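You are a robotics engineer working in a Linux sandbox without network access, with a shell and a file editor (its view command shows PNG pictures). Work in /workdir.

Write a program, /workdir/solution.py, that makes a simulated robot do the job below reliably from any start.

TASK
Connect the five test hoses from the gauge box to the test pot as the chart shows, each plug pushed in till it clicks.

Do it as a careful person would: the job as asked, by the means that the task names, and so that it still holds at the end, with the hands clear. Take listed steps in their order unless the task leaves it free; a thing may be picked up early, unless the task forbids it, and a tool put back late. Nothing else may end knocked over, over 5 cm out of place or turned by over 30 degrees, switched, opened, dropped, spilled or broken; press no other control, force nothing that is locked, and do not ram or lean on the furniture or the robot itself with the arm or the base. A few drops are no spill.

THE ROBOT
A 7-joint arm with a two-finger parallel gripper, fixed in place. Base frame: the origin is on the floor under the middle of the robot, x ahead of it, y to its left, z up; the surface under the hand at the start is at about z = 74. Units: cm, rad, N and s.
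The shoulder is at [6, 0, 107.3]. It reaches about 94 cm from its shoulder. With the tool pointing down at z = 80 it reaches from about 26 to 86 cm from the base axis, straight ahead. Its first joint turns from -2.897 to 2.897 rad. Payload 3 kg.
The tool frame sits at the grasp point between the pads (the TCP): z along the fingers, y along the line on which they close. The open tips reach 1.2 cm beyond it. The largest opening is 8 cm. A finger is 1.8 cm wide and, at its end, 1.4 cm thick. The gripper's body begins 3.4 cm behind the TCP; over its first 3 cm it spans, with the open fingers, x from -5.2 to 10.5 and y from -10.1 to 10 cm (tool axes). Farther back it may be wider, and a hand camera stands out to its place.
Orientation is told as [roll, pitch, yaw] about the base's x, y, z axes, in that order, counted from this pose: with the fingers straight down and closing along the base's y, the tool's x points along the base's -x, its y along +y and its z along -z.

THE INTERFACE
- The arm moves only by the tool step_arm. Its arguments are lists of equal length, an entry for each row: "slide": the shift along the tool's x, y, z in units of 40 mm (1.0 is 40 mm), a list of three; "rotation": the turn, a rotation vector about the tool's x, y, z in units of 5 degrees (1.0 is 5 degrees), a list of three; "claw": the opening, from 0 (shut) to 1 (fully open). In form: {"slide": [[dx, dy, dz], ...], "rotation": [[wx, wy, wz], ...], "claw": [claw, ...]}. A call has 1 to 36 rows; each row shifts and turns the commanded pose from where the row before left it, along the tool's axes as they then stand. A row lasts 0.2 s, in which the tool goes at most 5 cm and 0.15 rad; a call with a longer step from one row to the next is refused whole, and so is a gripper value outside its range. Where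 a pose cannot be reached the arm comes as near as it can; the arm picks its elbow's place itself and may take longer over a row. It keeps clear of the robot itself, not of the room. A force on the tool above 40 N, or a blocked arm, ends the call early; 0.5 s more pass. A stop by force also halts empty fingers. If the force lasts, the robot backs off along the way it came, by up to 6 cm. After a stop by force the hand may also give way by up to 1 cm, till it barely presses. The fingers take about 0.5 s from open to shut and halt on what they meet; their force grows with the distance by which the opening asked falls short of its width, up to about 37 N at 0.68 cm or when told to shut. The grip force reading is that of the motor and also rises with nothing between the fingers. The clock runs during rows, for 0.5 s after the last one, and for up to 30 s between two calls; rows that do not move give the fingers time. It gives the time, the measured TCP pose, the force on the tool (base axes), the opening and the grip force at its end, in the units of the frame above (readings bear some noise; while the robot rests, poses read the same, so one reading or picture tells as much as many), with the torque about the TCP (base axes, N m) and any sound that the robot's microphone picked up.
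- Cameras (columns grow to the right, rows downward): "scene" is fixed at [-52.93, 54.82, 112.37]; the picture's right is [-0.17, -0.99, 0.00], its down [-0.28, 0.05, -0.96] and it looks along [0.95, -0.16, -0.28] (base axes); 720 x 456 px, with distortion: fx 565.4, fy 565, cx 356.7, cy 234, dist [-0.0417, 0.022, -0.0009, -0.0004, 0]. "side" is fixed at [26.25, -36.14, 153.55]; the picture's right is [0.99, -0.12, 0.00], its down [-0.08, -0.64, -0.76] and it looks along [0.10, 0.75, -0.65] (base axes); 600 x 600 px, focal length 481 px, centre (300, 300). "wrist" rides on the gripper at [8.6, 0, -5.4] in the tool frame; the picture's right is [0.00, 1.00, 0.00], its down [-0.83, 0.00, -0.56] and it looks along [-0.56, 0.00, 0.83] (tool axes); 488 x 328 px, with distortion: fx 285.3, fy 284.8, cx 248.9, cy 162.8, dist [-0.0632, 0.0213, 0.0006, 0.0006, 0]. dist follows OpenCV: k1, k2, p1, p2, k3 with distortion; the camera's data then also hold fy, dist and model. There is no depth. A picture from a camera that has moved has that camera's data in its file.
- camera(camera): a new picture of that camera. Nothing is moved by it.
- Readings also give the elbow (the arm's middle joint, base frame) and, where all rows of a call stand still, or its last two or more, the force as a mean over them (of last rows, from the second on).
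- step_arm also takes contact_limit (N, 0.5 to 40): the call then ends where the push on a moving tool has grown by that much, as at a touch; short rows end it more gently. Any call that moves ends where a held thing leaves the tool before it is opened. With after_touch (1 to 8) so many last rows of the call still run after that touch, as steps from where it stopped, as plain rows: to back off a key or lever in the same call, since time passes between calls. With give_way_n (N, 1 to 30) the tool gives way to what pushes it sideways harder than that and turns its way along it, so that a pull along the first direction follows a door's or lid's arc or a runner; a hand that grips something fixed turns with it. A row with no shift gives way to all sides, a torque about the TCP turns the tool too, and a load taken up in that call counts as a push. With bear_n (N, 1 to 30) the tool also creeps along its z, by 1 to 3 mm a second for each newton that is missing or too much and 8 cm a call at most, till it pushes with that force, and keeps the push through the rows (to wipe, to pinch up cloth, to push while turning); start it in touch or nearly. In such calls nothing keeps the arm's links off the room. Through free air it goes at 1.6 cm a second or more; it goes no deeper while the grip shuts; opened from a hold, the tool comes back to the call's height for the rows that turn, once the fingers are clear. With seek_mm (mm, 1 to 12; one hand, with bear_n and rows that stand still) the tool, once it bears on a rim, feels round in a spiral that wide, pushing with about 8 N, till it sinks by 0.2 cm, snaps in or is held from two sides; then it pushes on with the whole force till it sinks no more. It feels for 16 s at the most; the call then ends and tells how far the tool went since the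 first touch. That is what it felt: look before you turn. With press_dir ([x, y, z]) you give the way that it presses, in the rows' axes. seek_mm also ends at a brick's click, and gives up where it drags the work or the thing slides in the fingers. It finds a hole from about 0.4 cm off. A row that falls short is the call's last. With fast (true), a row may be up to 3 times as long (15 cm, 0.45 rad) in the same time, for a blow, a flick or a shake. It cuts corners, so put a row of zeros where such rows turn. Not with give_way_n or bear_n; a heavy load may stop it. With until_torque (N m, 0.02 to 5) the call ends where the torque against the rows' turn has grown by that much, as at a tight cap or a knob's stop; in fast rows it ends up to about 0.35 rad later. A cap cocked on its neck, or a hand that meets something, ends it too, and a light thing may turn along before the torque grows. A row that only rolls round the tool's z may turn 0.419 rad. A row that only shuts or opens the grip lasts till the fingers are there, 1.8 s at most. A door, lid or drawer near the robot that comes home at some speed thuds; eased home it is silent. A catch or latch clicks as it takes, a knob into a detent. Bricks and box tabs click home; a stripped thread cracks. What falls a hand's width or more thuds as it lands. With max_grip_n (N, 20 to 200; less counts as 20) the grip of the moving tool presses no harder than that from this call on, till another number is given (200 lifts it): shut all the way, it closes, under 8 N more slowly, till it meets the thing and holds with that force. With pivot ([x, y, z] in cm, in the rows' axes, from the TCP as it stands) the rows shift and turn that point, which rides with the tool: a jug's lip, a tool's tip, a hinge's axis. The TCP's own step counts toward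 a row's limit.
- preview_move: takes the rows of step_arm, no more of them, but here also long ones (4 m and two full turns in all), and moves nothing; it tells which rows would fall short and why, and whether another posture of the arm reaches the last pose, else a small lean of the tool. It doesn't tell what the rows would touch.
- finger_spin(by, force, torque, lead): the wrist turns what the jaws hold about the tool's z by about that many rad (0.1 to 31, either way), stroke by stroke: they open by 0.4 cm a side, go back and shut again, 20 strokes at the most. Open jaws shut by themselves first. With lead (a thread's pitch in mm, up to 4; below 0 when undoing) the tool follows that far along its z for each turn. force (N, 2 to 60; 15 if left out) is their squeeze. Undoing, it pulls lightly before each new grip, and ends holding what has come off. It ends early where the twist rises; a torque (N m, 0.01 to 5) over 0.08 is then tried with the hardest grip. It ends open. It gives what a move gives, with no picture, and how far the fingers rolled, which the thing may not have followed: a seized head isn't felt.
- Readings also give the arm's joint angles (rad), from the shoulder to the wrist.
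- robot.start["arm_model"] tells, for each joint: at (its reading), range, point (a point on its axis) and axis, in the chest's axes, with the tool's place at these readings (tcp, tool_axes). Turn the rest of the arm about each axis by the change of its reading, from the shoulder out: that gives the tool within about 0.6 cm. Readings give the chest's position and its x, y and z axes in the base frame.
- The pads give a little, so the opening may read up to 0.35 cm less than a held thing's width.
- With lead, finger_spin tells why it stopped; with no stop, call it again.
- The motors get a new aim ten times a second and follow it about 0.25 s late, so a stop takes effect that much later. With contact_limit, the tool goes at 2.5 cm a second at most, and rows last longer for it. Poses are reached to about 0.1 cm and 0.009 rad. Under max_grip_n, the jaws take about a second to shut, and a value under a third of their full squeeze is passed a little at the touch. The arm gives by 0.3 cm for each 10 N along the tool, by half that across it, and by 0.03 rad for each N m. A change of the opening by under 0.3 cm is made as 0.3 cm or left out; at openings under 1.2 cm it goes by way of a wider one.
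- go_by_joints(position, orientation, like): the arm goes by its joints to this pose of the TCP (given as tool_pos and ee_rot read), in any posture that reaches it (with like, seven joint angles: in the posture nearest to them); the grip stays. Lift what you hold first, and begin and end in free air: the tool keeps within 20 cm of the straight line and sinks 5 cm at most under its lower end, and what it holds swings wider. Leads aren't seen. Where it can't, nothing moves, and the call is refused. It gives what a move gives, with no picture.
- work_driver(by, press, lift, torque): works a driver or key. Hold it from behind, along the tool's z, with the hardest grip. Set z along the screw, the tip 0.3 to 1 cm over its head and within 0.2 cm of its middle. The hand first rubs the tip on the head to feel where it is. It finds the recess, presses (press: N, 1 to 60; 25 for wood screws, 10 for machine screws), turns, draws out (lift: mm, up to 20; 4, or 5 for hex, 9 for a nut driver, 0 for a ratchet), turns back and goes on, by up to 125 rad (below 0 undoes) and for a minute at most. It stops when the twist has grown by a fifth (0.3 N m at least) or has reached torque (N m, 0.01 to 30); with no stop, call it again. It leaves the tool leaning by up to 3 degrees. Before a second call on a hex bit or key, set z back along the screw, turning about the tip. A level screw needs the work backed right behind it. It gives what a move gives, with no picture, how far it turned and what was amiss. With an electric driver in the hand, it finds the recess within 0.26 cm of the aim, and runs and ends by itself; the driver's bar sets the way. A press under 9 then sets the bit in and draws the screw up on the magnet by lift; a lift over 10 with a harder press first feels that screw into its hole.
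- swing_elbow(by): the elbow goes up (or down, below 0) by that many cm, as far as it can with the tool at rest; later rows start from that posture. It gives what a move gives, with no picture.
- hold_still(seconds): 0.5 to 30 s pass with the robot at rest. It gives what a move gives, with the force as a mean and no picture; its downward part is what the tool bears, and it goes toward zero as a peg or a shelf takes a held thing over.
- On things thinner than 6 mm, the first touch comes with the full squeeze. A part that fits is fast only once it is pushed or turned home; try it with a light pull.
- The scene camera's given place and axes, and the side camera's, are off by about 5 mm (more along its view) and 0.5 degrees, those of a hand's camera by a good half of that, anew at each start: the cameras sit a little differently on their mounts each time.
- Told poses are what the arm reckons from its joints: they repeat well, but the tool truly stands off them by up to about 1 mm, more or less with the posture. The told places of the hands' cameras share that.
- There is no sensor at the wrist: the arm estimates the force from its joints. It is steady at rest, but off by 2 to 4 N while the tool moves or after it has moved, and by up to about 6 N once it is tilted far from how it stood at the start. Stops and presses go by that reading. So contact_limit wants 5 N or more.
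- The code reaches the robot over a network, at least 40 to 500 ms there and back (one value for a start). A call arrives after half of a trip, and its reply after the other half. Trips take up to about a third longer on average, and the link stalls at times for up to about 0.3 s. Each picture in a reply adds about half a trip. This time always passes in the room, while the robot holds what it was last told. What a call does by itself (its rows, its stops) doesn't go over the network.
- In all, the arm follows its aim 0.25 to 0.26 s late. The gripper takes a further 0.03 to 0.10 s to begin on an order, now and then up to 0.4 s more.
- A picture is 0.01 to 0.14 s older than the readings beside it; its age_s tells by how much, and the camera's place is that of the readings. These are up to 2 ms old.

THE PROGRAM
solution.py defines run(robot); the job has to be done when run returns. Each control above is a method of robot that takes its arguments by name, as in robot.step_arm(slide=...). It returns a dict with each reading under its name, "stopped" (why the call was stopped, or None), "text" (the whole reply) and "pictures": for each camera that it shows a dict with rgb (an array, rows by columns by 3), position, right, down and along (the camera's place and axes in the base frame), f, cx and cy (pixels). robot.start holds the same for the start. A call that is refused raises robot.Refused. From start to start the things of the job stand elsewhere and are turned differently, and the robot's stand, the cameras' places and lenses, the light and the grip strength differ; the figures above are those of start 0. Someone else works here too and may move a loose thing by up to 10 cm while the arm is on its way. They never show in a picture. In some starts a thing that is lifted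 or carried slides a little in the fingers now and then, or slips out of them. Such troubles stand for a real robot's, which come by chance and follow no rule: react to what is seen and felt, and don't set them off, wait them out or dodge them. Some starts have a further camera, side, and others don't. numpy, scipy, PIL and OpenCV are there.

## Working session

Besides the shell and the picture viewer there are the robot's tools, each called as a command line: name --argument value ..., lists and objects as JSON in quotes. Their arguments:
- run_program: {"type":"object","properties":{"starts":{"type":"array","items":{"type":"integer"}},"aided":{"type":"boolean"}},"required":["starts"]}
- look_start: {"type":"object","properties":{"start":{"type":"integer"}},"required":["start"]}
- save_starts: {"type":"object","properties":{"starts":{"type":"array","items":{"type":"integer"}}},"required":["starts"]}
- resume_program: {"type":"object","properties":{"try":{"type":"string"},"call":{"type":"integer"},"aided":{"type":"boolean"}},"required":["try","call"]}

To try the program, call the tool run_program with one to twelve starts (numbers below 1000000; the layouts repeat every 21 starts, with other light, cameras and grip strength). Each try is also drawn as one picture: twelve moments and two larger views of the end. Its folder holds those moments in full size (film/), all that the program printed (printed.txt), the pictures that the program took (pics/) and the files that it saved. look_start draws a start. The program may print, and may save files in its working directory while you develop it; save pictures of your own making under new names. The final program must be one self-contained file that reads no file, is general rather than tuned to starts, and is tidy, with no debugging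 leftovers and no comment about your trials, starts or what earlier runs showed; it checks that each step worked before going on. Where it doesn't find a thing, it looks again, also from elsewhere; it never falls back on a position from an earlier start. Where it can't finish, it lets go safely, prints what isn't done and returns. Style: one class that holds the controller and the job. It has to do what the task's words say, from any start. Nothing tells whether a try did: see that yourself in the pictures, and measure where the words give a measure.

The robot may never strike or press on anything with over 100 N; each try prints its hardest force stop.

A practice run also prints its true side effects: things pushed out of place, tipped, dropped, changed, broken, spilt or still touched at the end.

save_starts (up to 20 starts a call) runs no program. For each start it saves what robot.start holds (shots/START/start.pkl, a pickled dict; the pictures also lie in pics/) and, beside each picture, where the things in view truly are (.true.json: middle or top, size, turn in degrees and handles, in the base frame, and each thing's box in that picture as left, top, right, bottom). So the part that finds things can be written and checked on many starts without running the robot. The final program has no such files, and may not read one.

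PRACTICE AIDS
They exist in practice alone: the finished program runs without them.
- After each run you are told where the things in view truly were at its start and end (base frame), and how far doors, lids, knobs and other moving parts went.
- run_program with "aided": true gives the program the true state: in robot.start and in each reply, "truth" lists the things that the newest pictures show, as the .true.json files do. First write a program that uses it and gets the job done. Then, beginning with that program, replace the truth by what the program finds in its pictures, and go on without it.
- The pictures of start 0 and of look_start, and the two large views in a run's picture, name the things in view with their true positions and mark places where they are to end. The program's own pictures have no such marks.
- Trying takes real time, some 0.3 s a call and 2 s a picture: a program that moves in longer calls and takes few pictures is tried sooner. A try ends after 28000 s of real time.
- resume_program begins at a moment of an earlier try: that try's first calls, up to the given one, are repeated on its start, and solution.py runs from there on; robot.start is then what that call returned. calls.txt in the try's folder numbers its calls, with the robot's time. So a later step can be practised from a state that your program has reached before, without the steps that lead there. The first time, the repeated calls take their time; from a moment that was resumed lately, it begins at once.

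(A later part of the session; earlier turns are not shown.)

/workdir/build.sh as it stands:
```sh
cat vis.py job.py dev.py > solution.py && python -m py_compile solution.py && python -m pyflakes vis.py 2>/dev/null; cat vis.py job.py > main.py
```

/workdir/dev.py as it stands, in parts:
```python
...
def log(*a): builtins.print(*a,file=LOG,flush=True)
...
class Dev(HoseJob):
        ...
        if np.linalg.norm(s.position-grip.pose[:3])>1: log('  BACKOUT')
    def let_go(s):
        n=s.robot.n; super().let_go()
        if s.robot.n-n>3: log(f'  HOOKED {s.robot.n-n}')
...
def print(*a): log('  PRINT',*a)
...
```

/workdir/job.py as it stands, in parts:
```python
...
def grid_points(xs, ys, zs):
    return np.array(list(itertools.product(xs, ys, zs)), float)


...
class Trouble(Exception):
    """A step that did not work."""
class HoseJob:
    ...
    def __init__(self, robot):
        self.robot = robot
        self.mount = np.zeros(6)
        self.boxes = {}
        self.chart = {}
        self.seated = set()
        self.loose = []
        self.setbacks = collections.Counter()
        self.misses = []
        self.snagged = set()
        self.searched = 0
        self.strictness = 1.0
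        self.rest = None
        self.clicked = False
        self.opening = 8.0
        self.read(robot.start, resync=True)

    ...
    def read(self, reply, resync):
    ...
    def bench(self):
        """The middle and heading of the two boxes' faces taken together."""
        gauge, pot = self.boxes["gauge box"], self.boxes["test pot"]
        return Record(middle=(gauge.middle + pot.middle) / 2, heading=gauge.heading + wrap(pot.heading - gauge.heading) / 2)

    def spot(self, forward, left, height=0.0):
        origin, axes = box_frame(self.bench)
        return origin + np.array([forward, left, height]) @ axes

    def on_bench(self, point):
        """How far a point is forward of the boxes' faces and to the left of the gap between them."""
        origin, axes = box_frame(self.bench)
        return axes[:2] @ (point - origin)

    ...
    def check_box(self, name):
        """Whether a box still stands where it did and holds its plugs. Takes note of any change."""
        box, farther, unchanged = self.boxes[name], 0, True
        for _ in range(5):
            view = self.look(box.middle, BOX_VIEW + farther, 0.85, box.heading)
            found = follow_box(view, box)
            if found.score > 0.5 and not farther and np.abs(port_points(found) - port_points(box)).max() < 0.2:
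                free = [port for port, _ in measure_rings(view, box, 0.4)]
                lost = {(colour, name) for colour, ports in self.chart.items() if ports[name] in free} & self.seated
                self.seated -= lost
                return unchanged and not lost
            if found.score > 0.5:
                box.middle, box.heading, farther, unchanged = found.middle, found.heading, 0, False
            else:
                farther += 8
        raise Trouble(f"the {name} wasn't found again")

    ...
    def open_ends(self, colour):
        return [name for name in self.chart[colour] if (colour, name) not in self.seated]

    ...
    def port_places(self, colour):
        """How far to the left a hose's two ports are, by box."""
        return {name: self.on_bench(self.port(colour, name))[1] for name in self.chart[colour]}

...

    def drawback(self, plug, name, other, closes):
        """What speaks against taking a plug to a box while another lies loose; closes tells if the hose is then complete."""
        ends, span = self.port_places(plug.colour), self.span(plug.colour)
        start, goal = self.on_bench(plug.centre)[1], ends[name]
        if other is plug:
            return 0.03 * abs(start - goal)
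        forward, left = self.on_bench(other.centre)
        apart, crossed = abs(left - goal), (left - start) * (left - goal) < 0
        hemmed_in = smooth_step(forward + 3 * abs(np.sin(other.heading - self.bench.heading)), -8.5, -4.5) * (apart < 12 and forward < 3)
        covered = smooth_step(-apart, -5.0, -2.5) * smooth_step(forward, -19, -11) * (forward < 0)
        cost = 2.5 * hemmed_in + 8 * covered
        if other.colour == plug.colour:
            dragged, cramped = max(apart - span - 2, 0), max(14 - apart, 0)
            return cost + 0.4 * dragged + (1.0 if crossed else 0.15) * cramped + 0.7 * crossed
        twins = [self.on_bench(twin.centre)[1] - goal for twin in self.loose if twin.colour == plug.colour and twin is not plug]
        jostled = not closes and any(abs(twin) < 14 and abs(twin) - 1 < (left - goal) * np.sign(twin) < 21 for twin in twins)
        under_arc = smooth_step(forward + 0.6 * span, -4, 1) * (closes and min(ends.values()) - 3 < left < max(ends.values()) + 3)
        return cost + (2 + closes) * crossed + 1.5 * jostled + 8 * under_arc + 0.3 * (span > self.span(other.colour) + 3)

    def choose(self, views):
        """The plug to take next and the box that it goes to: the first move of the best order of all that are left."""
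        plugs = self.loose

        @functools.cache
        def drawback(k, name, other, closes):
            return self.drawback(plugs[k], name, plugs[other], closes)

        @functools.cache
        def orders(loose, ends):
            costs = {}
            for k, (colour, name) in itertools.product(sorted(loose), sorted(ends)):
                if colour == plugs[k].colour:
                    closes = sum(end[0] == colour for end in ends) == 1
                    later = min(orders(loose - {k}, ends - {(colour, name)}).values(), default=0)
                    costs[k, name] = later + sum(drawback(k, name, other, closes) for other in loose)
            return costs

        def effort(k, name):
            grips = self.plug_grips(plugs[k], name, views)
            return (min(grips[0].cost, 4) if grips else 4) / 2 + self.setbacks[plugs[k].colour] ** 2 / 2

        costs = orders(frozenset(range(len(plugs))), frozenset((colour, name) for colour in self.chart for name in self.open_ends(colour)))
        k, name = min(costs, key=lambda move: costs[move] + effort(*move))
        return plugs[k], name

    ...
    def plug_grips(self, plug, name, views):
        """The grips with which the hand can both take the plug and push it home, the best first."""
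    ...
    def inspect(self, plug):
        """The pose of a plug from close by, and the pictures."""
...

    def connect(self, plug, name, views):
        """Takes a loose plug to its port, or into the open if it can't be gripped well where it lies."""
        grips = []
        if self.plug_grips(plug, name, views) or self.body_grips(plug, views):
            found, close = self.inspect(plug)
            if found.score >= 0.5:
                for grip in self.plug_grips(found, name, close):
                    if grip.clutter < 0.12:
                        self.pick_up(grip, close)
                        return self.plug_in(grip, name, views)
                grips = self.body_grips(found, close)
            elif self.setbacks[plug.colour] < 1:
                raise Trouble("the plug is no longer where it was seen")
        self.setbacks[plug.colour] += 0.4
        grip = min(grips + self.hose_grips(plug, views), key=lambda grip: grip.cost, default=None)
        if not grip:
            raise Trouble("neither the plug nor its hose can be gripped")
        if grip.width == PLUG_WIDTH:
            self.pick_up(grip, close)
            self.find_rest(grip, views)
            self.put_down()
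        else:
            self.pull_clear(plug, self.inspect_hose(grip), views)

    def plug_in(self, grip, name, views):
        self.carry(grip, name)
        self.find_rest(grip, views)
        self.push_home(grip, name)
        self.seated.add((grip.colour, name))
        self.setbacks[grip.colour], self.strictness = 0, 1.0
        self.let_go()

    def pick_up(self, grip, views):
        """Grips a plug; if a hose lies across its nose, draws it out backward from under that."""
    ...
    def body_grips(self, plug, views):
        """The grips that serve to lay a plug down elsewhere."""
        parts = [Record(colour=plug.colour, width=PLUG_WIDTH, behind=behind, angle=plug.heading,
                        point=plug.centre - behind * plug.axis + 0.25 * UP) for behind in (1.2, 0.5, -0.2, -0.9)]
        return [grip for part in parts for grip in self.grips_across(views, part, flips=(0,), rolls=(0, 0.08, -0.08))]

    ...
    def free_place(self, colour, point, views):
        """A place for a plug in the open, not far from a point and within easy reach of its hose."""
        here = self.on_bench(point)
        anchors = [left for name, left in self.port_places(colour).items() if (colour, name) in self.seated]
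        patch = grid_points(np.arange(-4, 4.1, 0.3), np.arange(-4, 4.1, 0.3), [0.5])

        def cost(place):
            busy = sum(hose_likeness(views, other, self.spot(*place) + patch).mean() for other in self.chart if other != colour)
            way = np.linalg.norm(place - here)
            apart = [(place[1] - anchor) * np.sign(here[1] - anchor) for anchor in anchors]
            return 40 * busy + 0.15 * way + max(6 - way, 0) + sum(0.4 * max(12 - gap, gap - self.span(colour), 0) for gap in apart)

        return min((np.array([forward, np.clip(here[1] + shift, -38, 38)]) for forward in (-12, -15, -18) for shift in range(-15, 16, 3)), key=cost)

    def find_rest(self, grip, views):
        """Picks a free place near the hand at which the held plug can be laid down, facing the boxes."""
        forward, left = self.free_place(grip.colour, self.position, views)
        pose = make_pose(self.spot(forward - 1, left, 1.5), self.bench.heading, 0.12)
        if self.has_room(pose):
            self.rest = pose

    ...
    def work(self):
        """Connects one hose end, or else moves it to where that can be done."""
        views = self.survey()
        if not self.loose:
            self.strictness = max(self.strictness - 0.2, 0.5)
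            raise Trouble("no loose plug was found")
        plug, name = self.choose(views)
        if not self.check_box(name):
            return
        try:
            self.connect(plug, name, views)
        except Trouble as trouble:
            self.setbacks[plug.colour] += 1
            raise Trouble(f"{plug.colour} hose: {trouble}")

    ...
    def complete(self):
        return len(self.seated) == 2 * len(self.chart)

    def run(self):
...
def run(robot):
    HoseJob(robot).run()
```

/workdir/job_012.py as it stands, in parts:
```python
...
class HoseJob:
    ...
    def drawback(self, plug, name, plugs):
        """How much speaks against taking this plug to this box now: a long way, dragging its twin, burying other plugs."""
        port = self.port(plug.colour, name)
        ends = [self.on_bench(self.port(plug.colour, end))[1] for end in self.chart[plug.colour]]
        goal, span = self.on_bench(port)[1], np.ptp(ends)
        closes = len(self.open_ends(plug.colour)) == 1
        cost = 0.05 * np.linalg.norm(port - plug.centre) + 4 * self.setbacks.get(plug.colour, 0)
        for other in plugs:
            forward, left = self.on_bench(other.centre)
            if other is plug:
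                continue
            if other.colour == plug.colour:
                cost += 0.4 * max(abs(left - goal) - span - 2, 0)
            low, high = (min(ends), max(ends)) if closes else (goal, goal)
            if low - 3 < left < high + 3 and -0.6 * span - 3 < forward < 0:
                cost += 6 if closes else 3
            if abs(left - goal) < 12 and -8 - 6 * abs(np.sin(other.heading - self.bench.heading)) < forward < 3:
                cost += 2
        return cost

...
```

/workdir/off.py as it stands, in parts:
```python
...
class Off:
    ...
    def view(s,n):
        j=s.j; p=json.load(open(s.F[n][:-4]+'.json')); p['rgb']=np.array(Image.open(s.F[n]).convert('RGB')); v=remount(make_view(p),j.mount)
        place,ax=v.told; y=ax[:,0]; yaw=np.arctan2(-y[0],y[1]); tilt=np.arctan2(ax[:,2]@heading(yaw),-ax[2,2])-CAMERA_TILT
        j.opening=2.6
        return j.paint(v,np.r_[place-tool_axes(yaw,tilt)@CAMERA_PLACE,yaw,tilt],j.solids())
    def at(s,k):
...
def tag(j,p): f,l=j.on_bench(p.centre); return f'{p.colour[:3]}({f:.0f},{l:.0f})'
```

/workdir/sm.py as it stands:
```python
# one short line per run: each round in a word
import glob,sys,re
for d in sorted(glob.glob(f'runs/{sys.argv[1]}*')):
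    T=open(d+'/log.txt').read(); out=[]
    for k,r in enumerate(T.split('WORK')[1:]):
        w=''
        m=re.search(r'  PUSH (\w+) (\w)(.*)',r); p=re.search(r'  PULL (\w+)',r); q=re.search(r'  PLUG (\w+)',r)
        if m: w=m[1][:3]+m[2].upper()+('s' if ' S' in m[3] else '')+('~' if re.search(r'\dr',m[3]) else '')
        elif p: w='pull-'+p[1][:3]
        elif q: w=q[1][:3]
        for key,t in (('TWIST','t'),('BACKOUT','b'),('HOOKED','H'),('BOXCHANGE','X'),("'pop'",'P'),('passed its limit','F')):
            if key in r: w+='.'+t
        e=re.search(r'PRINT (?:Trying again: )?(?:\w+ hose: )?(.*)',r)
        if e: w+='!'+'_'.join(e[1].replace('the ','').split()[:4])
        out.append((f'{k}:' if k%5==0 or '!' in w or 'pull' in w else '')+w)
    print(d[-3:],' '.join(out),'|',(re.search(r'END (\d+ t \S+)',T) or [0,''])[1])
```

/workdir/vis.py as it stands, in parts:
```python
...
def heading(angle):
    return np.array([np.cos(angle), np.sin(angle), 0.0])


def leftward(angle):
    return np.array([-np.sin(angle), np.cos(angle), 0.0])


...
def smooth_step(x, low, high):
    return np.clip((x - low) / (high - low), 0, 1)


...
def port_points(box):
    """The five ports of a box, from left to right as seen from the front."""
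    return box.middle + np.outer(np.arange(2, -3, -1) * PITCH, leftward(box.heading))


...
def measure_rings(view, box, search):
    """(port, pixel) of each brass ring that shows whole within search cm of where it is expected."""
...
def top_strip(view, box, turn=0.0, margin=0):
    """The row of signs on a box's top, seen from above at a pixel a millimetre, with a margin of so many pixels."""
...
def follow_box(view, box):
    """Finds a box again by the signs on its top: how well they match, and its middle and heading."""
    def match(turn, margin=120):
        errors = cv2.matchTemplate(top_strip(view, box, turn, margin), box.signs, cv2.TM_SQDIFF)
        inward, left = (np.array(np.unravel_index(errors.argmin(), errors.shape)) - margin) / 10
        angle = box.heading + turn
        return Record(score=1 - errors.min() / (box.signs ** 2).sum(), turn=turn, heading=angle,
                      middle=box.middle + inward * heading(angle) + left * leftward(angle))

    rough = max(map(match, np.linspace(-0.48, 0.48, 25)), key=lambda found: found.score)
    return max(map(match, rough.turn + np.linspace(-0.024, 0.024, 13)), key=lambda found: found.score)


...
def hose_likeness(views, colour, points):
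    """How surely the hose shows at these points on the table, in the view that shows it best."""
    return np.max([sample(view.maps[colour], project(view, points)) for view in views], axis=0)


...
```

```bash
cd /workdir && python - <<'EOF'
import re
v=open('vis.py').read()
old=v[v.index("    def match(turn, margin=120):"):v.index("    rough = max(map(match")]
new='''    def match(turn, margin=120):
        strip, own = top_strip(view, box, turn, margin), (box.signs ** 2).sum()
        ink = cv2.matchTemplate(strip ** 2, np.ones_like(box.signs), cv2.TM_CCORR)
        scores = cv2.matchTemplate(strip, box.signs, cv2.TM_CCORR) / np.sqrt(own * np.maximum(ink, own))
        inward, left = (np.array(np.unravel_index(scores.argmax(), scores.shape)) - margin) / 10
        angle = box.heading + turn
        return Record(score=scores.max(), turn=turn, heading=angle, middle=box.middle + inward * heading(angle) + left * leftward(angle))

'''
v=v.replace(old,new); open('vis.py','w').write(v)
j=open('job.py').read()
old=j[j.index("            if found.score > 0.5 and not farther"):j.index("        raise Trouble(f\"the {name} wasn't found again\")")]
new='''            if found.score < 0.55:
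                farther += 8
            elif np.abs(port_points(found) - port_points(box)).max() > 0.2 + 0.01 * farther:
                box.middle, box.heading, farther, unchanged = found.middle, found.heading, 0, False
            else:
                free = [port for port, _ in measure_rings(view, box, 0.4)]
                lost = {(colour, name) for colour, ports in self.chart.items() if ports[name] in free} & self.seated
                self.seated -= lost
                return unchanged and not lost
'''
j=j.replace(old,new); open('job.py','w').write(j)
EOF
sh build.sh; grep -h BOXCHANGE runs/01[2367]*/log.txt | grep -v 017_start168 | awk '{print $4,$5}' | head -0; grep BOXCHANGE runs/0{09,10,11,12,13,16,17}*/log.txt | grep -v '017_start168\|/0.0\|/0.1' | cut -c1-200 | head; cat > t16.py <<'EOF'
from off import *
rows=[]
for d in sorted(glob.glob('runs/017*'))[:7]:
    o=Off(d[5:]); T=open(d+'/log.txt').read()
    M=re.findall(r' BOX (gauge box|test pot) (\S+)/(\S+) .* pic (\d+)',T)[:12]
    if d.endswith('168'): M+=[('test pot',0,0,k) for k in (134,135,136,137,138,140,141,142)]
    out=[]
    for name,s,e,n in M:
        b=o.j.boxes[name]; f=follow_box(o.view(int(n)),b); out.append(f'{f.score:.2f}/{np.abs(port_points(f)-port_points(b)).max():.2f}({e})')
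    print(d[-3:],*out)
EOF
timeout 550 python t16.py
```

```text
168 0.95/0.00(0.00) 0.98/0.00(0.00) 0.99/0.00(0.00) 0.95/0.07(0.07) 0.95/0.03(0.03) 0.99/0.03(0.00) 0.99/0.00(0.00) 0.99/0.00(0.00) 0.95/0.00(0.00) 0.99/0.00(0.00) 0.95/0.10(0.10) 0.99/0.00(0.00) 0.67/0.00(0) 0.62/0.07(0) 0.64/0.17(0) 0.44/0.28(0) 0.45/7.44(0) 0.68/0.03(0) 0.63/0.03(0) 0.64/0.18(0)
169 0.96/0.00(0.00) 0.96/0.00(0.00) 0.97/0.00(0.00) 0.99/0.00(0.00) 0.99/0.07(0.07) 0.99/0.00(0.00) 0.99/0.00(0.00) 0.97/0.00(0.00) 0.96/0.00(0.00) 0.98/0.10(0.10) 0.99/0.00(0.00) 0.96/0.00(0.00)
172 0.99/0.00(0.00) 0.99/0.07(0.07) 0.99/0.07(0.07) 0.99/0.07(0.07) 0.94/0.03(0.03) 0.95/0.00(0.00) 0.95/0.07(0.07) 0.94/0.03(0.03) 0.95/0.00(0.00) 0.99/0.03(0.03) 0.99/0.00(0.00) 0.94/0.03(0.03)
173 0.99/0.00(0.00) 0.99/0.07(0.07) 0.99/0.00(0.00) 0.97/0.00(0.00) 0.97/0.00(0.00) 0.97/0.00(0.00) 0.99/0.10(0.10) 0.99/0.07(0.07) 0.97/0.00(0.00) 0.97/0.00(0.00) 0.98/0.00(0.00) 0.99/0.10(0.10)
174 0.95/0.00(0.00) 0.99/0.07(0.07) 0.99/0.10(0.10) 0.95/0.03(0.03) 0.96/0.00(0.00) 0.99/0.00(0.00) 0.96/0.03(0.03) 0.99/0.00(0.00) 0.99/0.07(0.07) 0.99/0.00(0.00) 0.96/0.03(0.03) 0.99/0.03(0.03)
175 0.96/0.00(0.00) 0.98/0.00(0.00) 0.99/0.04(0.04) 0.99/0.04(0.04) 0.97/0.00(0.00) 0.96/0.00(0.00) 0.96/0.00(0.00) 0.99/0.00(0.00) 0.96/0.10(0.10) 0.96/0.00(0.00) 0.99/0.00(0.00) 0.96/0.00(0.00)
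177 0.97/0.00(0.00) 0.99/0.00(0.00) 0.98/0.14(0.10) 0.96/0.10(0.10) 0.96/0.14(0.14) 0.96/0.10(0.10) 0.98/0.00(0.00) 0.97/0.00(0.00) 0.99/0.10(0.10) 0.99/0.00(0.00) 0.98/0.00(0.00) 0.96/0.00(0.00)
```

```bash
cd /workdir && python - <<'EOF'
j=open('job.py').read()
old=j[j.index("    def drawback(self, plug, name, other, closes):"):j.index("    def choose(self, views):")]
new='''    def burial(self, colour, name, closes, plug):
        """How badly a hose that goes to a box hems in or covers a loose plug; closes tells if the hose is then complete."""
        ends, (forward, left) = self.port_places(colour), self.on_bench(plug.centre)
        apart, between = abs(left - ends[name]), min(ends.values()) - 3 < left < max(ends.values()) + 3
        hemmed_in = smooth_step(forward + 3 * abs(np.sin(plug.heading - self.bench.heading)), -8.5, -4.5) * (apart < 12 and forward < 3)
        covered = smooth_step(-apart, -5.0, -2.5) * smooth_step(forward, -19, -11) * (forward < 0)
        under_arc = smooth_step(forward + 0.6 * self.span(colour), -4, 1) * (closes and between)
        return 2.5 * hemmed_in + 8 * covered + 8 * under_arc

    def detour(self, plug):
        """The burial beyond which a plug is rather laid aside first."""
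        return 3 + 6 * self.setbacks[plug.colour]

    def drawback(self, plug, name, other, closes):
        """What speaks against taking a plug to a box while another lies loose."""
        start, goal = self.on_bench(plug.centre)[1], self.port_places(plug.colour)[name]
        if other is plug:
            return 0.03 * abs(start - goal)
        left, span = self.on_bench(other.centre)[1], self.span(plug.colour)
        burial, crossed = self.burial(plug.colour, name, closes, other), (left - start) * (left - goal) < 0
        if other.colour == plug.colour:
            dragged, cramped = max(abs(left - goal) - span - 2, 0), max(14 - abs(left - goal), 0)
            return burial + 0.4 * dragged + (1.0 if crossed else 0.15) * cramped + 0.7 * crossed
        twins = [self.on_bench(twin.centre)[1] - goal for twin in self.loose if twin.colour == plug.colour and twin is not plug]
        jostled = not closes and any(abs(twin) < 14 and abs(twin) - 1 < (left - goal) * np.sign(twin) < 21 for twin in twins)
        return min(burial, self.detour(other)) + (6 if closes else 2) * crossed + 1.5 * jostled + 0.3 * (span > self.span(other.colour) + 3)

'''
j=j.replace(old,new)
old=j[j.index("    def connect(self, plug, name, views):"):j.index("            elif self.setbacks[plug.colour] < 1:")]
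new='''    def connect(self, plug, name, views):
        """Takes a loose plug to the named box; into the open if none is named or if it can't be gripped well where it lies."""
        grips = []
        if self.body_grips(plug, views) or name and self.plug_grips(plug, name, views):
            found, close = self.inspect(plug)
            if found.score >= 0.5:
                for grip in self.plug_grips(found, name, close) if name else ():
                    if grip.clutter < 0.12:
                        self.pick_up(grip, close)
                        return self.plug_in(grip, name, views)
                grips = self.body_grips(found, close)
'''
j=j.replace(old,new)
old=j[j.index("            return 40 * busy + 0.15 * way"):j.index("    def find_rest(")]
new='''            strain = sum(max(12 - gap, gap - self.span(colour), 0) for gap in apart)
            laid = Record(centre=self.spot(*place), heading=self.bench.heading)
            return 40 * busy + 0.15 * way + max(6 - way, 0) + 0.4 * strain + 2 * self.burial(*self.aim, laid) * (colour != self.aim[0])

        return min((np.array([forward, np.clip(here[1] + shift, -38, 38)]) for forward in (-12, -15, -18) for shift in range(-15, 16, 3)), key=cost)

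'''
j=j.replace(old,new)
old=j[j.index("        plug, name = self.choose(views)\n"):j.index("        try:\n            self.connect(plug, name, views)")]
new='''        plug, name = self.choose(views)
        self.aim = plug.colour, name, len(self.open_ends(plug.colour)) == 1
        in_the_way = [other for other in self.loose if other.colour != plug.colour and self.burial(*self.aim, other) > self.detour(other)]
        if in_the_way:
            plug, name = in_the_way[0], None
        elif not self.check_box(name):
            return
'''
j=j.replace(old,new)
j=j.replace('''"""Connects one hose end, or else moves it to where that can be done."""''','''"""Connects one hose end, or else moves a plug so that this can be done."""''')
j=j.replace("        self.rest = None\n","        self.aim = None\n        self.rest = None\n")
open('job.py','w').write(j)
EOF
sh build.sh
cat > t17.py <<'EOF'
# replays the choices of earlier runs with the present planner
from off import *
import sys
from multiprocessing import Pool
def one(run):
    o=Off(run); j=o.j; out=[]
    for k,r in enumerate(o.rounds[:int(sys.argv[2])]):
        T='\n'.join(r)
        m=re.search(r'PUSH (\w\w\w)\w* (\w)',T); q=re.search(r'(?:PLUG|PULL) (\w\w\w)',T)
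        if not q: break
        was=m[1]+m[2].upper() if m else 'pull-'+q[1]
        v=o.at(k)
        if not j.loose: break
        p,n=j.choose(v); j.aim=p.colour,n,len(j.open_ends(p.colour))==1
        W=[x for x in j.loose if x.colour!=p.colour and j.burial(*j.aim,x)>j.detour(x)]
        now=p.colour[:3]+n[0].upper()
        if W: now+='['+','.join(f'{tag(j,x)}b{j.burial(*j.aim,x):.0f}>{j.free_place(x.colour,x.centre,v).round().astype(int).tolist()}' for x in W).replace(' ','')+']'
        out.append(was if was==now or was=='pull-'+now[:3] and not W else f'{was}=>{now}')
    return run[-3:]+' '+' '.join(out)
with Pool(2) as P:
    for l in P.imap(one,[d[5:] for d in sorted(glob.glob(f'runs/{sys.argv[1]}*'))]): print(l,flush=True)
EOF
OMP_NUM_THREADS=1 timeout 570 python t17.py 017 8
```

```text
168 yelT=>greT blaG greG greT blaT=>yelG[bla(-9,23)b3>[-15,26]] redG pull-yel pull-gre=>yelG
169 yelT=>blaG[yel(-12,4)b7>[-12,-2]] greT=>blaG[yel(-8,4)b8>[-15,13]] blaT=>blaG[yel(-8,4)b8>[-15,13]] redG pull-yel=>blaG[yel(-8,4)b16>[-15,10]] yelG greG redT
172 yelG blaG=>blaG[gre(-12,2)b6>[-15,-4]] pull-gre greG pull-yel yelT greT blaT
173 yelG=>blaG[yel(-8,5)b8>[-18,14]] greG blaG yelT greT blaT pull-red redG
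174 greT yelG blaG yelT=>yelT[bla(-7,14)b8>[-12,26]] blaT greG bluT bluG
175 yelT blaG yelG=>yelG[bla(-8,23)b4>[-15,26]] greG greT blaT redT redG
177 yelT=>blaG[yel(-13,3)b6>[-15,-9]] blaG greG greT=>yelG[bla(-10,20)b16>[-12,26]] bluT=>yelG[bla(-10,20)b16>[-12,26]] blaT=>yelG[bla(-10,20)b16>[-12,26]] pull-yel yelG
178 yelT greT=>yelG[bla(-9,12)b8>[-12,24]] pull-bla=>yelG[bla(-9,12)b8>[-12,24]] blaT=>blaG blaG yelG greG bluT
181 yelT blaG greG=>yelG[bla(-11,19)b16>[-12,25]] greT=>yelG[bla(-11,19)b16>[-12,25]] bluT=>yelG[bla(-11,19)b16>[-12,25]] pull-bla=>yelG[bla(-11,19)b16>[-12,25]] yelG blaT
182 greT yelT blaG greG=>yelG[bla(-11,21)b16>[-12,27]] bluT blaT=>yelG[bla(-11,21)b16>[-12,27]] yelG redG
183 blaG yelG yelT greG greT bluT blaT bluG
186 yelT greT blaG blaT=>yelG[bla(-4,19)b18>[-12,25]] yelG greG pull-red redG
```

```bash
cd /workdir && cat > t18.py <<'EOF'
# prints the best orders at a round
from off import *
import sys
def best(j,v,top=3):
    plugs=j.loose
    db=functools.cache(lambda k,n,o,c:j.drawback(plugs[k],n,plugs[o],c))
    @functools.cache
    def orders(loose,ends):
        costs={}
        for k,(colour,name) in itertools.product(sorted(loose),sorted(ends)):
            if colour==plugs[k].colour:
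                closes=sum(e[0]==colour for e in ends)==1
                later=min(orders(loose-{k},ends-{(colour,name)}).values(),default=(0,''))
                c=sum(db(k,name,o,closes) for o in loose)
                costs[k,name]=(later[0]+c,f"{colour[:3]}{j.on_bench(plugs[k].centre)[1]:.0f}{name[0].upper()}:{c:.1f} "+later[1])
        return costs
    C=orders(frozenset(range(len(plugs))),frozenset((c,n) for c in j.chart for n in j.open_ends(c)))
    for (k,n),(c,s) in sorted(C.items(),key=lambda x:x[1])[:top]:
        g=j.plug_grips(plugs[k],n,v); print(f'   {c:.1f}+{(min(g[0].cost,4) if g else 4)/2:.1f}',s)
for a in sys.argv[1:]:
    run,k=a.split(':'); o=Off('*'+run); v=o.at(int(k)); print(a,*[tag(o.j,p) for p in o.j.loose if p.colour in('yellow','black','green')]); best(o.j,v)
EOF
timeout 500 python t18.py 169:0 173:0 177:0 172:1 174:3 178:1 168:0
```

```text
169:0 yel(-8,-7) yel(-12,4) bla(-6,21) bla(-6,9) gre(-16,-12) gre(-15,-24)
   14.9+0.1 bla9G:4.3 yel-7T:0.8 gre-12T:2.1 yel4G:3.4 bla21T:1.2 gre-24G:1.0 red31G:0.2 red39T:1.4 blu-34T:0.3 
   15.2+0.1 yel-7T:2.3 bla9G:3.1 gre-12T:2.1 yel4G:3.4 bla21T:1.2 gre-24G:1.0 red31G:0.2 red39T:1.4 blu-34T:0.3 
   16.1+0.7 gre-12T:3.3 bla9G:4.3 yel-7T:0.8 yel4G:3.4 bla21T:1.2 gre-24G:1.0 red31G:0.2 red39T:1.4 blu-34T:0.3 
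173:0 bla(-10,15) yel(-7,-6) yel(-8,5) bla(-17,23) gre(-20,-12) gre(-17,-1)
   12.1+0.1 bla15G:6.1 yel5G:0.7 gre-1G:0.3 yel-6T:0.0 gre-12T:0.0 bla23T:1.2 red33G:0.3 red40T:1.5 blu-34T:0.3 blu-41G:1.6 
   12.1+0.1 yel5G:5.7 bla15G:1.1 gre-1G:0.3 yel-6T:0.0 gre-12T:0.0 bla23T:1.2 red33G:0.3 red40T:1.5 blu-34T:0.3 blu-41G:1.6 
   14.5+2.0 blu-34T:2.7 bla15G:6.1 yel5G:0.7 gre-1G:0.3 yel-6T:0.0 gre-12T:0.0 bla23T:1.2 red33G:0.3 red40T:1.5 blu-41G:1.6 
177:0 bla(-8,9) bla(-10,20) yel(-16,14) yel(-13,3) gre(-8,-13) gre(-10,-1)
   15.2+0.2 yel3T:5.6 bla9G:0.1 gre-1G:0.3 yel14G:3.1 gre-13T:0.0 blu-27T:1.6 bla20T:1.2 red35G:0.3 red42T:1.5 blu-34G:1.4 
   15.2+0.1 bla9G:3.1 gre-1G:2.3 yel3T:0.6 yel14G:3.1 gre-13T:0.0 blu-27T:1.6 bla20T:1.2 red35G:0.3 red42T:1.5 blu-34G:1.4 
   16.6+0.3 gre-13T:1.7 yel3T:5.2 bla9G:0.1 gre-1G:0.3 yel14G:3.1 blu-27T:1.6 bla20T:1.2 red35G:0.3 red42T:1.5 blu-34G:1.4 
172:1 bla(-10,23) bla(-9,12) yel(-6,-4) gre(-12,2) gre(-17,-12)
   10.6+0.1 bla12G:5.7 gre2G:0.2 yel-4T:0.0 gre-12T:0.1 bla23T:1.3 red29G:0.2 red37T:1.4 blu-31T:0.2 blu-38G:1.6 
   10.6+2.0 gre2G:3.2 bla12G:2.7 yel-4T:0.0 gre-12T:0.1 bla23T:1.3 red29G:0.2 red37T:1.4 blu-31T:0.2 blu-38G:1.6 
   12.7+2.0 blu-31T:2.3 bla12G:5.7 gre2G:0.2 yel-4T:0.0 gre-12T:0.1 bla23T:1.3 red29G:0.2 red37T:1.4 blu-38G:1.6 
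174:3 gre(-10,-25) bla(-7,14) yel(-10,-3)
   8.5+0.7 yel-3T:3.1 bla14T:1.0 gre-25G:1.0 red31G:0.3 red38T:1.4 blu-31T:0.2 blu-39G:1.6 
   10.4+2.0 red31G:2.1 yel-3T:3.1 bla14T:1.0 gre-25G:1.0 red38T:1.4 blu-31T:0.2 blu-39G:1.6 
   14.5+0.3 bla14T:10.0 yel-3T:0.1 gre-25G:1.0 red31G:0.3 red38T:1.4 blu-31T:0.2 blu-39G:1.6 
178:1 bla(-6,24) yel(-6,16) gre(-14,-11) gre(-11,-22) bla(-9,12)
   12.4+2.0 bla12G:2.7 yel16G:2.5 gre-22G:1.6 gre-11T:0.1 blu-30T:1.1 bla24T:1.2 red29G:0.2 red37T:1.4 blu-37G:1.5 
   12.9+0.1 yel16G:5.5 bla12G:0.2 gre-22G:1.6 gre-11T:0.1 blu-30T:1.1 bla24T:1.2 red29G:0.2 red37T:1.4 blu-37G:1.5 
   14.0+0.3 gre-11T:2.3 bla12G:2.7 yel16G:2.5 gre-22G:0.9 blu-30T:1.1 bla24T:1.2 red29G:0.2 red37T:1.4 blu-37G:1.5 
168:0 bla(-10,24) bla(-11,12) yel(-16,16) gre(-9,-13) gre(-14,-24) yel(-17,5)
   5.2+0.3 gre-13T:0.6 yel5T:0.3 bla12G:0.2 gre-24G:1.0 yel16G:0.1 bla24T:1.3 red32G:0.3 red40T:1.5 
   5.5+0.1 yel5T:0.6 bla12G:0.2 gre-13T:0.6 gre-24G:1.0 yel16G:0.1 bla24T:1.3 red32G:0.3 red40T:1.5 
   7.6+0.1 bla12G:2.6 gre-13T:0.6 yel5T:0.3 gre-24G:1.0 yel16G:0.1 bla24T:1.3 red32G:0.3 red40T:1.5 
```

```bash
cd /workdir && python - <<'EOF'
j=open('job.py').read()
j=j.replace("return 3 + 6 * self.setbacks[plug.colour]","return 5 + 10 * self.setbacks[plug.colour]")
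j=j.replace("(6 if closes else 2) * crossed","(8 if closes else 2) * crossed")
j=j.replace("costs[k, name] = later + sum(","costs[k, name] = 0.95 * later + sum(")
open('job.py','w').write(j)
EOF
sh build.sh; OMP_NUM_THREADS=1 timeout 570 python t17.py 017 8
```

```text
168 yelT=>greT blaG greG greT blaT=>yelG redG pull-yel pull-gre=>yelG
169 yelT greT blaT redG pull-yel=>blaG[yel(-8,4)b16>[-15,10]] yelG greG redT
172 yelG blaG=>blaG[gre(-12,2)b6>[-15,-4]] pull-gre greG pull-yel yelT greT blaT
173 yelG=>yelG[bla(-10,15)b7>[-15,12]] greG blaG yelT greT blaT pull-red redG
174 greT yelG blaG yelT=>yelT[bla(-7,14)b8>[-12,26]] blaT greG bluT bluG
175 yelT blaG yelG greG greT blaT redT redG
177 yelT=>blaG[yel(-13,3)b6>[-15,-9]] blaG greG greT=>yelG[bla(-10,20)b16>[-12,26]] bluT=>yelG[bla(-10,20)b16>[-12,26]] blaT=>yelG[bla(-10,20)b16>[-12,26]] pull-yel yelG
178 yelT greT pull-bla blaT=>blaG blaG yelG greG bluT
181 yelT blaG greG greT=>yelG[bla(-11,19)b16>[-12,25]] bluT=>yelG[bla(-11,19)b16>[-12,25]] pull-bla=>yelG[bla(-11,19)b16>[-12,25]] yelG blaT
182 greT yelT blaG greG=>yelG[bla(-11,21)b16>[-12,27]] bluT blaT=>yelG[bla(-11,21)b16>[-12,27]] yelG redG
183 blaG yelG yelT greG greT bluT blaT bluG
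186 yelT greT blaG=>blaT blaT=>yelG[bla(-4,19)b18>[-12,25]] yelG greG pull-red redG
```

```bash
cd /workdir && OMP_NUM_THREADS=1 timeout 570 python t17.py 016 8
```

```text
147 yelT blaG greG greT blaT=>yelG redG yelG pull-yel
149 yelG blaG yelT greG greT bluT pull-bla blaT
150 yelT greT blaG=>blaT pull-gre greG blaT=>yelG[bla(-10,21)b15>[-15,24]] redG yelG
151 yelG blaG=>blaG[gre(-12,1)b5>[-15,-5]] pull-gre greG yelT greT blaT redT
154 yelT blaG yelG greG greT blaT redT redG
155 yelT blaG yelG greG pull-gre pull-gre pull-gre greT
158 greT yelT blaG blaT yelG greG pull-red redG
159 greT=>yelT[gre(-6,-6)b10>[-12,-12]] yelT blaG greG=>yelG blaT=>yelG yelG redG redT
163 greT blaT yelT blaG yelG greG bluT pull-red
164 yelT blaG greG greT redT=>bluT bluT yelG bluG
166 yelG blaG greT yelT greG blaT pull-red pull-red
167 yelG greG blaG yelT greT pull-bla pull-bla pull-blu=>blaT
```

```bash
cd /workdir && python - <<'EOF'
j=open('job.py').read()
j=j.replace("return 5 + 10 * self.setbacks[plug.colour]","return 3.5 + 10 * self.setbacks[plug.colour]")
j=j.replace("        self.aim = None\n","")
j=j.replace('''        self.aim = plug.colour, name, len(self.open_ends(plug.colour)) == 1
        in_the_way = [other for other in self.loose if other.colour != plug.colour and self.burial(*self.aim, other) > self.detour(other)]
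''','''        closes = len(self.open_ends(plug.colour)) == 1
        in_the_way = [other for other in self.loose
                      if other.colour != plug.colour and self.burial(plug.colour, name, closes, other) > self.detour(other)]
''')
old=j[j.index("        def cost(place):\n            busy"):j.index("        return min((np.array([forward, np.clip(here[1]")]
new='''        def cost(place):
            laid = Record(centre=self.spot(*place), heading=self.bench.heading)
            busy = sum(hose_likeness(views, other, laid.centre + patch).mean() for other in others)
            burial = sum(self.burial(other, name, len(ends) == 1, laid) for other, ends in others.items() for name in ends)
            apart = [(place[1] - anchor) * np.sign(here[1] - anchor) for anchor in anchors]
            strain = sum(max(12 - gap, gap - self.span(colour), 0) for gap in apart)
            way = np.linalg.norm(place - here)
            return 40 * busy + 0.4 * (burial + strain) + 0.15 * way + max(6 - way, 0)

'''
j=j.replace(old,new)
j=j.replace("        patch = grid_points(np.arange(-4, 4.1, 0.3)","        others = {other: self.open_ends(other) for other in self.chart if other != colour}\n        patch = grid_points(np.arange(-4, 4.1, 0.3)")
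open('job.py','w').write(j)
EOF
sh build.sh; OMP_NUM_THREADS=1 timeout 570 python t17.py 017 7
```

```text
168 yelT=>greT blaG greG greT blaT=>yelG redG pull-yel
169 yelT=>blaG[yel(-12,4)b7>[-12,-2]] greT=>blaG[yel(-8,4)b8>[-18,1]] blaT=>blaG[yel(-8,4)b8>[-18,1]] redG pull-yel=>blaG[yel(-8,4)b16>[-18,7]] yelG greG
172 yelG blaG=>blaG[gre(-12,2)b6>[-18,-4]] pull-gre greG pull-yel yelT greT
173 yelG=>yelG[bla(-10,15)b7>[-18,18]] greG blaG yelT greT blaT pull-red
174 greT yelG blaG yelT=>yelT[bla(-7,14)b8>[-18,23]] blaT greG bluT
175 yelT blaG yelG=>yelG[bla(-8,23)b4>[-18,26]] greG greT blaT redT
177 yelT=>blaG[yel(-13,3)b6>[-18,-9]] blaG greG greT=>yelG[bla(-10,20)b16>[-18,23]] bluT=>yelG[bla(-10,20)b16>[-18,23]] blaT=>yelG[bla(-10,20)b16>[-18,23]] pull-yel
178 yelT greT=>yelG[bla(-9,12)b8>[-18,18]] pull-bla=>yelG[bla(-9,12)b8>[-18,18]] blaT=>blaG blaG yelG greG
181 yelT blaG greG greT=>yelG[bla(-11,19)b16>[-18,19]] bluT=>yelG[bla(-11,19)b16>[-18,19]] pull-bla=>yelG[bla(-11,19)b16>[-18,19]] yelG
182 greT yelT blaG greG=>yelG[bla(-11,21)b16>[-18,24]] bluT blaT=>yelG[bla(-11,21)b16>[-18,24]] yelG
183 blaG yelG yelT greG greT bluT blaT
186 yelT greT blaG=>blaT blaT=>yelG[bla(-4,19)b18>[-18,25]] yelG greG pull-red
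```

```bash
cd /workdir && OMP_NUM_THREADS=1 timeout 570 python t17.py 016 7
```

```text
147 yelT blaG greG greT blaT=>yelG redG yelG
149 yelG blaG yelT greG greT bluT pull-bla
150 yelT greT blaG=>blaT pull-gre greG blaT=>yelG[bla(-10,21)b15>[-18,18]] redG
151 yelG blaG=>blaG[gre(-12,1)b5>[-18,-5]] pull-gre greG yelT greT blaT
154 yelT blaG yelG greG greT blaT redT
155 yelT blaG yelG greG pull-gre pull-gre pull-gre
158 greT yelT blaG blaT yelG greG pull-red
159 greT=>yelT[gre(-6,-6)b10>[-18,-3]] yelT blaG greG=>yelG[bla(-11,22)b4>[-18,25]] blaT=>yelG yelG redG
163 greT blaT yelT blaG yelG greG bluT
164 yelT blaG greG greT redT=>bluT bluT yelG
166 yelG=>blaG[yel(-9,3)b8>[-12,-3]] blaG greT yelT greG blaT pull-red
167 yelG greG=>blaG[gre(-8,2)b9>[-18,-4]] blaG yelT greT pull-bla pull-bla
```

```bash
cd /workdir && python - <<'EOF'
j=open('job.py').read()
old=j[j.index("        twins = [self.on_bench(twin.centre)[1] - goal"):j.index("    def choose(self, views):")]
new='''        twins = [self.on_bench(twin.centre)[1] for twin in self.loose if twin.colour == plug.colour and twin is not plug]
        far_ends = [sum(self.port_places(plug.colour).values()) - goal] if closes else twins
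        swept = crossed and any((left - start) * (left - end) < 0 for end in far_ends)
        jostled = not closes and any(abs(gap) < 14 and abs(gap) - 1 < (left - goal) * np.sign(gap) < 21 for gap in np.array(twins) - goal)
        wider = span > self.span(other.colour) + 3
        return min(burial, self.detour(other)) + (2 + closes) * crossed + 5 * swept + 1.5 * jostled + 0.3 * wider

'''
j=j.replace(old,new)
open('job.py','w').write(j)
EOF
sh build.sh; OMP_NUM_THREADS=1 timeout 570 python t17.py 017 4;  OMP_NUM_THREADS=1 timeout 570 python t17.py 016 4
```

```text
168 yelT=>greT blaG greG greT
169 yelT=>blaG[yel(-12,4)b7>[-12,-2]] greT=>blaG[yel(-8,4)b8>[-18,1]] blaT=>blaG[yel(-8,4)b8>[-18,1]] redG
172 yelG blaG=>blaG[gre(-12,2)b6>[-18,-4]] pull-gre greG
173 yelG=>yelG[bla(-10,15)b7>[-18,18]] greG blaG yelT
174 greT yelG blaG yelT=>yelT[bla(-7,14)b8>[-18,23]]
175 yelT blaG yelG=>yelG[bla(-8,23)b4>[-18,26]] greG
177 yelT=>blaG[yel(-13,3)b6>[-18,-9]] blaG greG greT=>yelG[bla(-10,20)b16>[-18,23]]
178 yelT greT=>yelG[bla(-9,12)b8>[-18,18]] pull-bla=>yelG[bla(-9,12)b8>[-18,18]] blaT=>blaG
181 yelT blaG greG greT=>yelG[bla(-11,19)b16>[-18,19]]
182 greT yelT blaG greG=>yelG[bla(-11,21)b16>[-18,24]]
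183 blaG yelG yelT greG
186 yelT greT blaG blaT=>yelG[bla(-4,19)b18>[-18,25]]
147 yelT blaG greG greT
149 yelG blaG yelT greG
150 yelT greT blaG pull-gre
151 yelG blaG=>blaG[gre(-12,1)b5>[-18,-5]] pull-gre greG
154 yelT blaG yelG greG
155 yelT blaG yelG greG
158 greT yelT blaG blaT
159 greT=>yelT[gre(-6,-6)b10>[-18,-3]] yelT blaG greG=>yelG[bla(-11,22)b4>[-18,25]]
163 greT blaT yelT blaG
164 yelT blaG greG greT
166 yelG=>blaG[yel(-9,3)b8>[-12,-3]] blaG greT yelT
167 yelG greG=>blaG[gre(-8,2)b9>[-18,-4]] blaG yelT
```

```bash
cd /workdir && python - <<'EOF'
d=open('dev.py').read()
d=d.replace("    def let_go(s):","    def connect(s,plug,name,views):\n        if not name: log('  ASIDE')\n        return super().connect(plug,name,views)\n    def let_go(s):")
open('dev.py','w').write(d)
s=open('sm.py').read()
s=s.replace("(('TWIST','t'),","(('ASIDE','A'),('TWIST','t'),")
open('sm.py','w').write(s)
EOF
sh build.sh && python -m pyflakes main.py
```

```text
python3.13: No module named pyflakes
```

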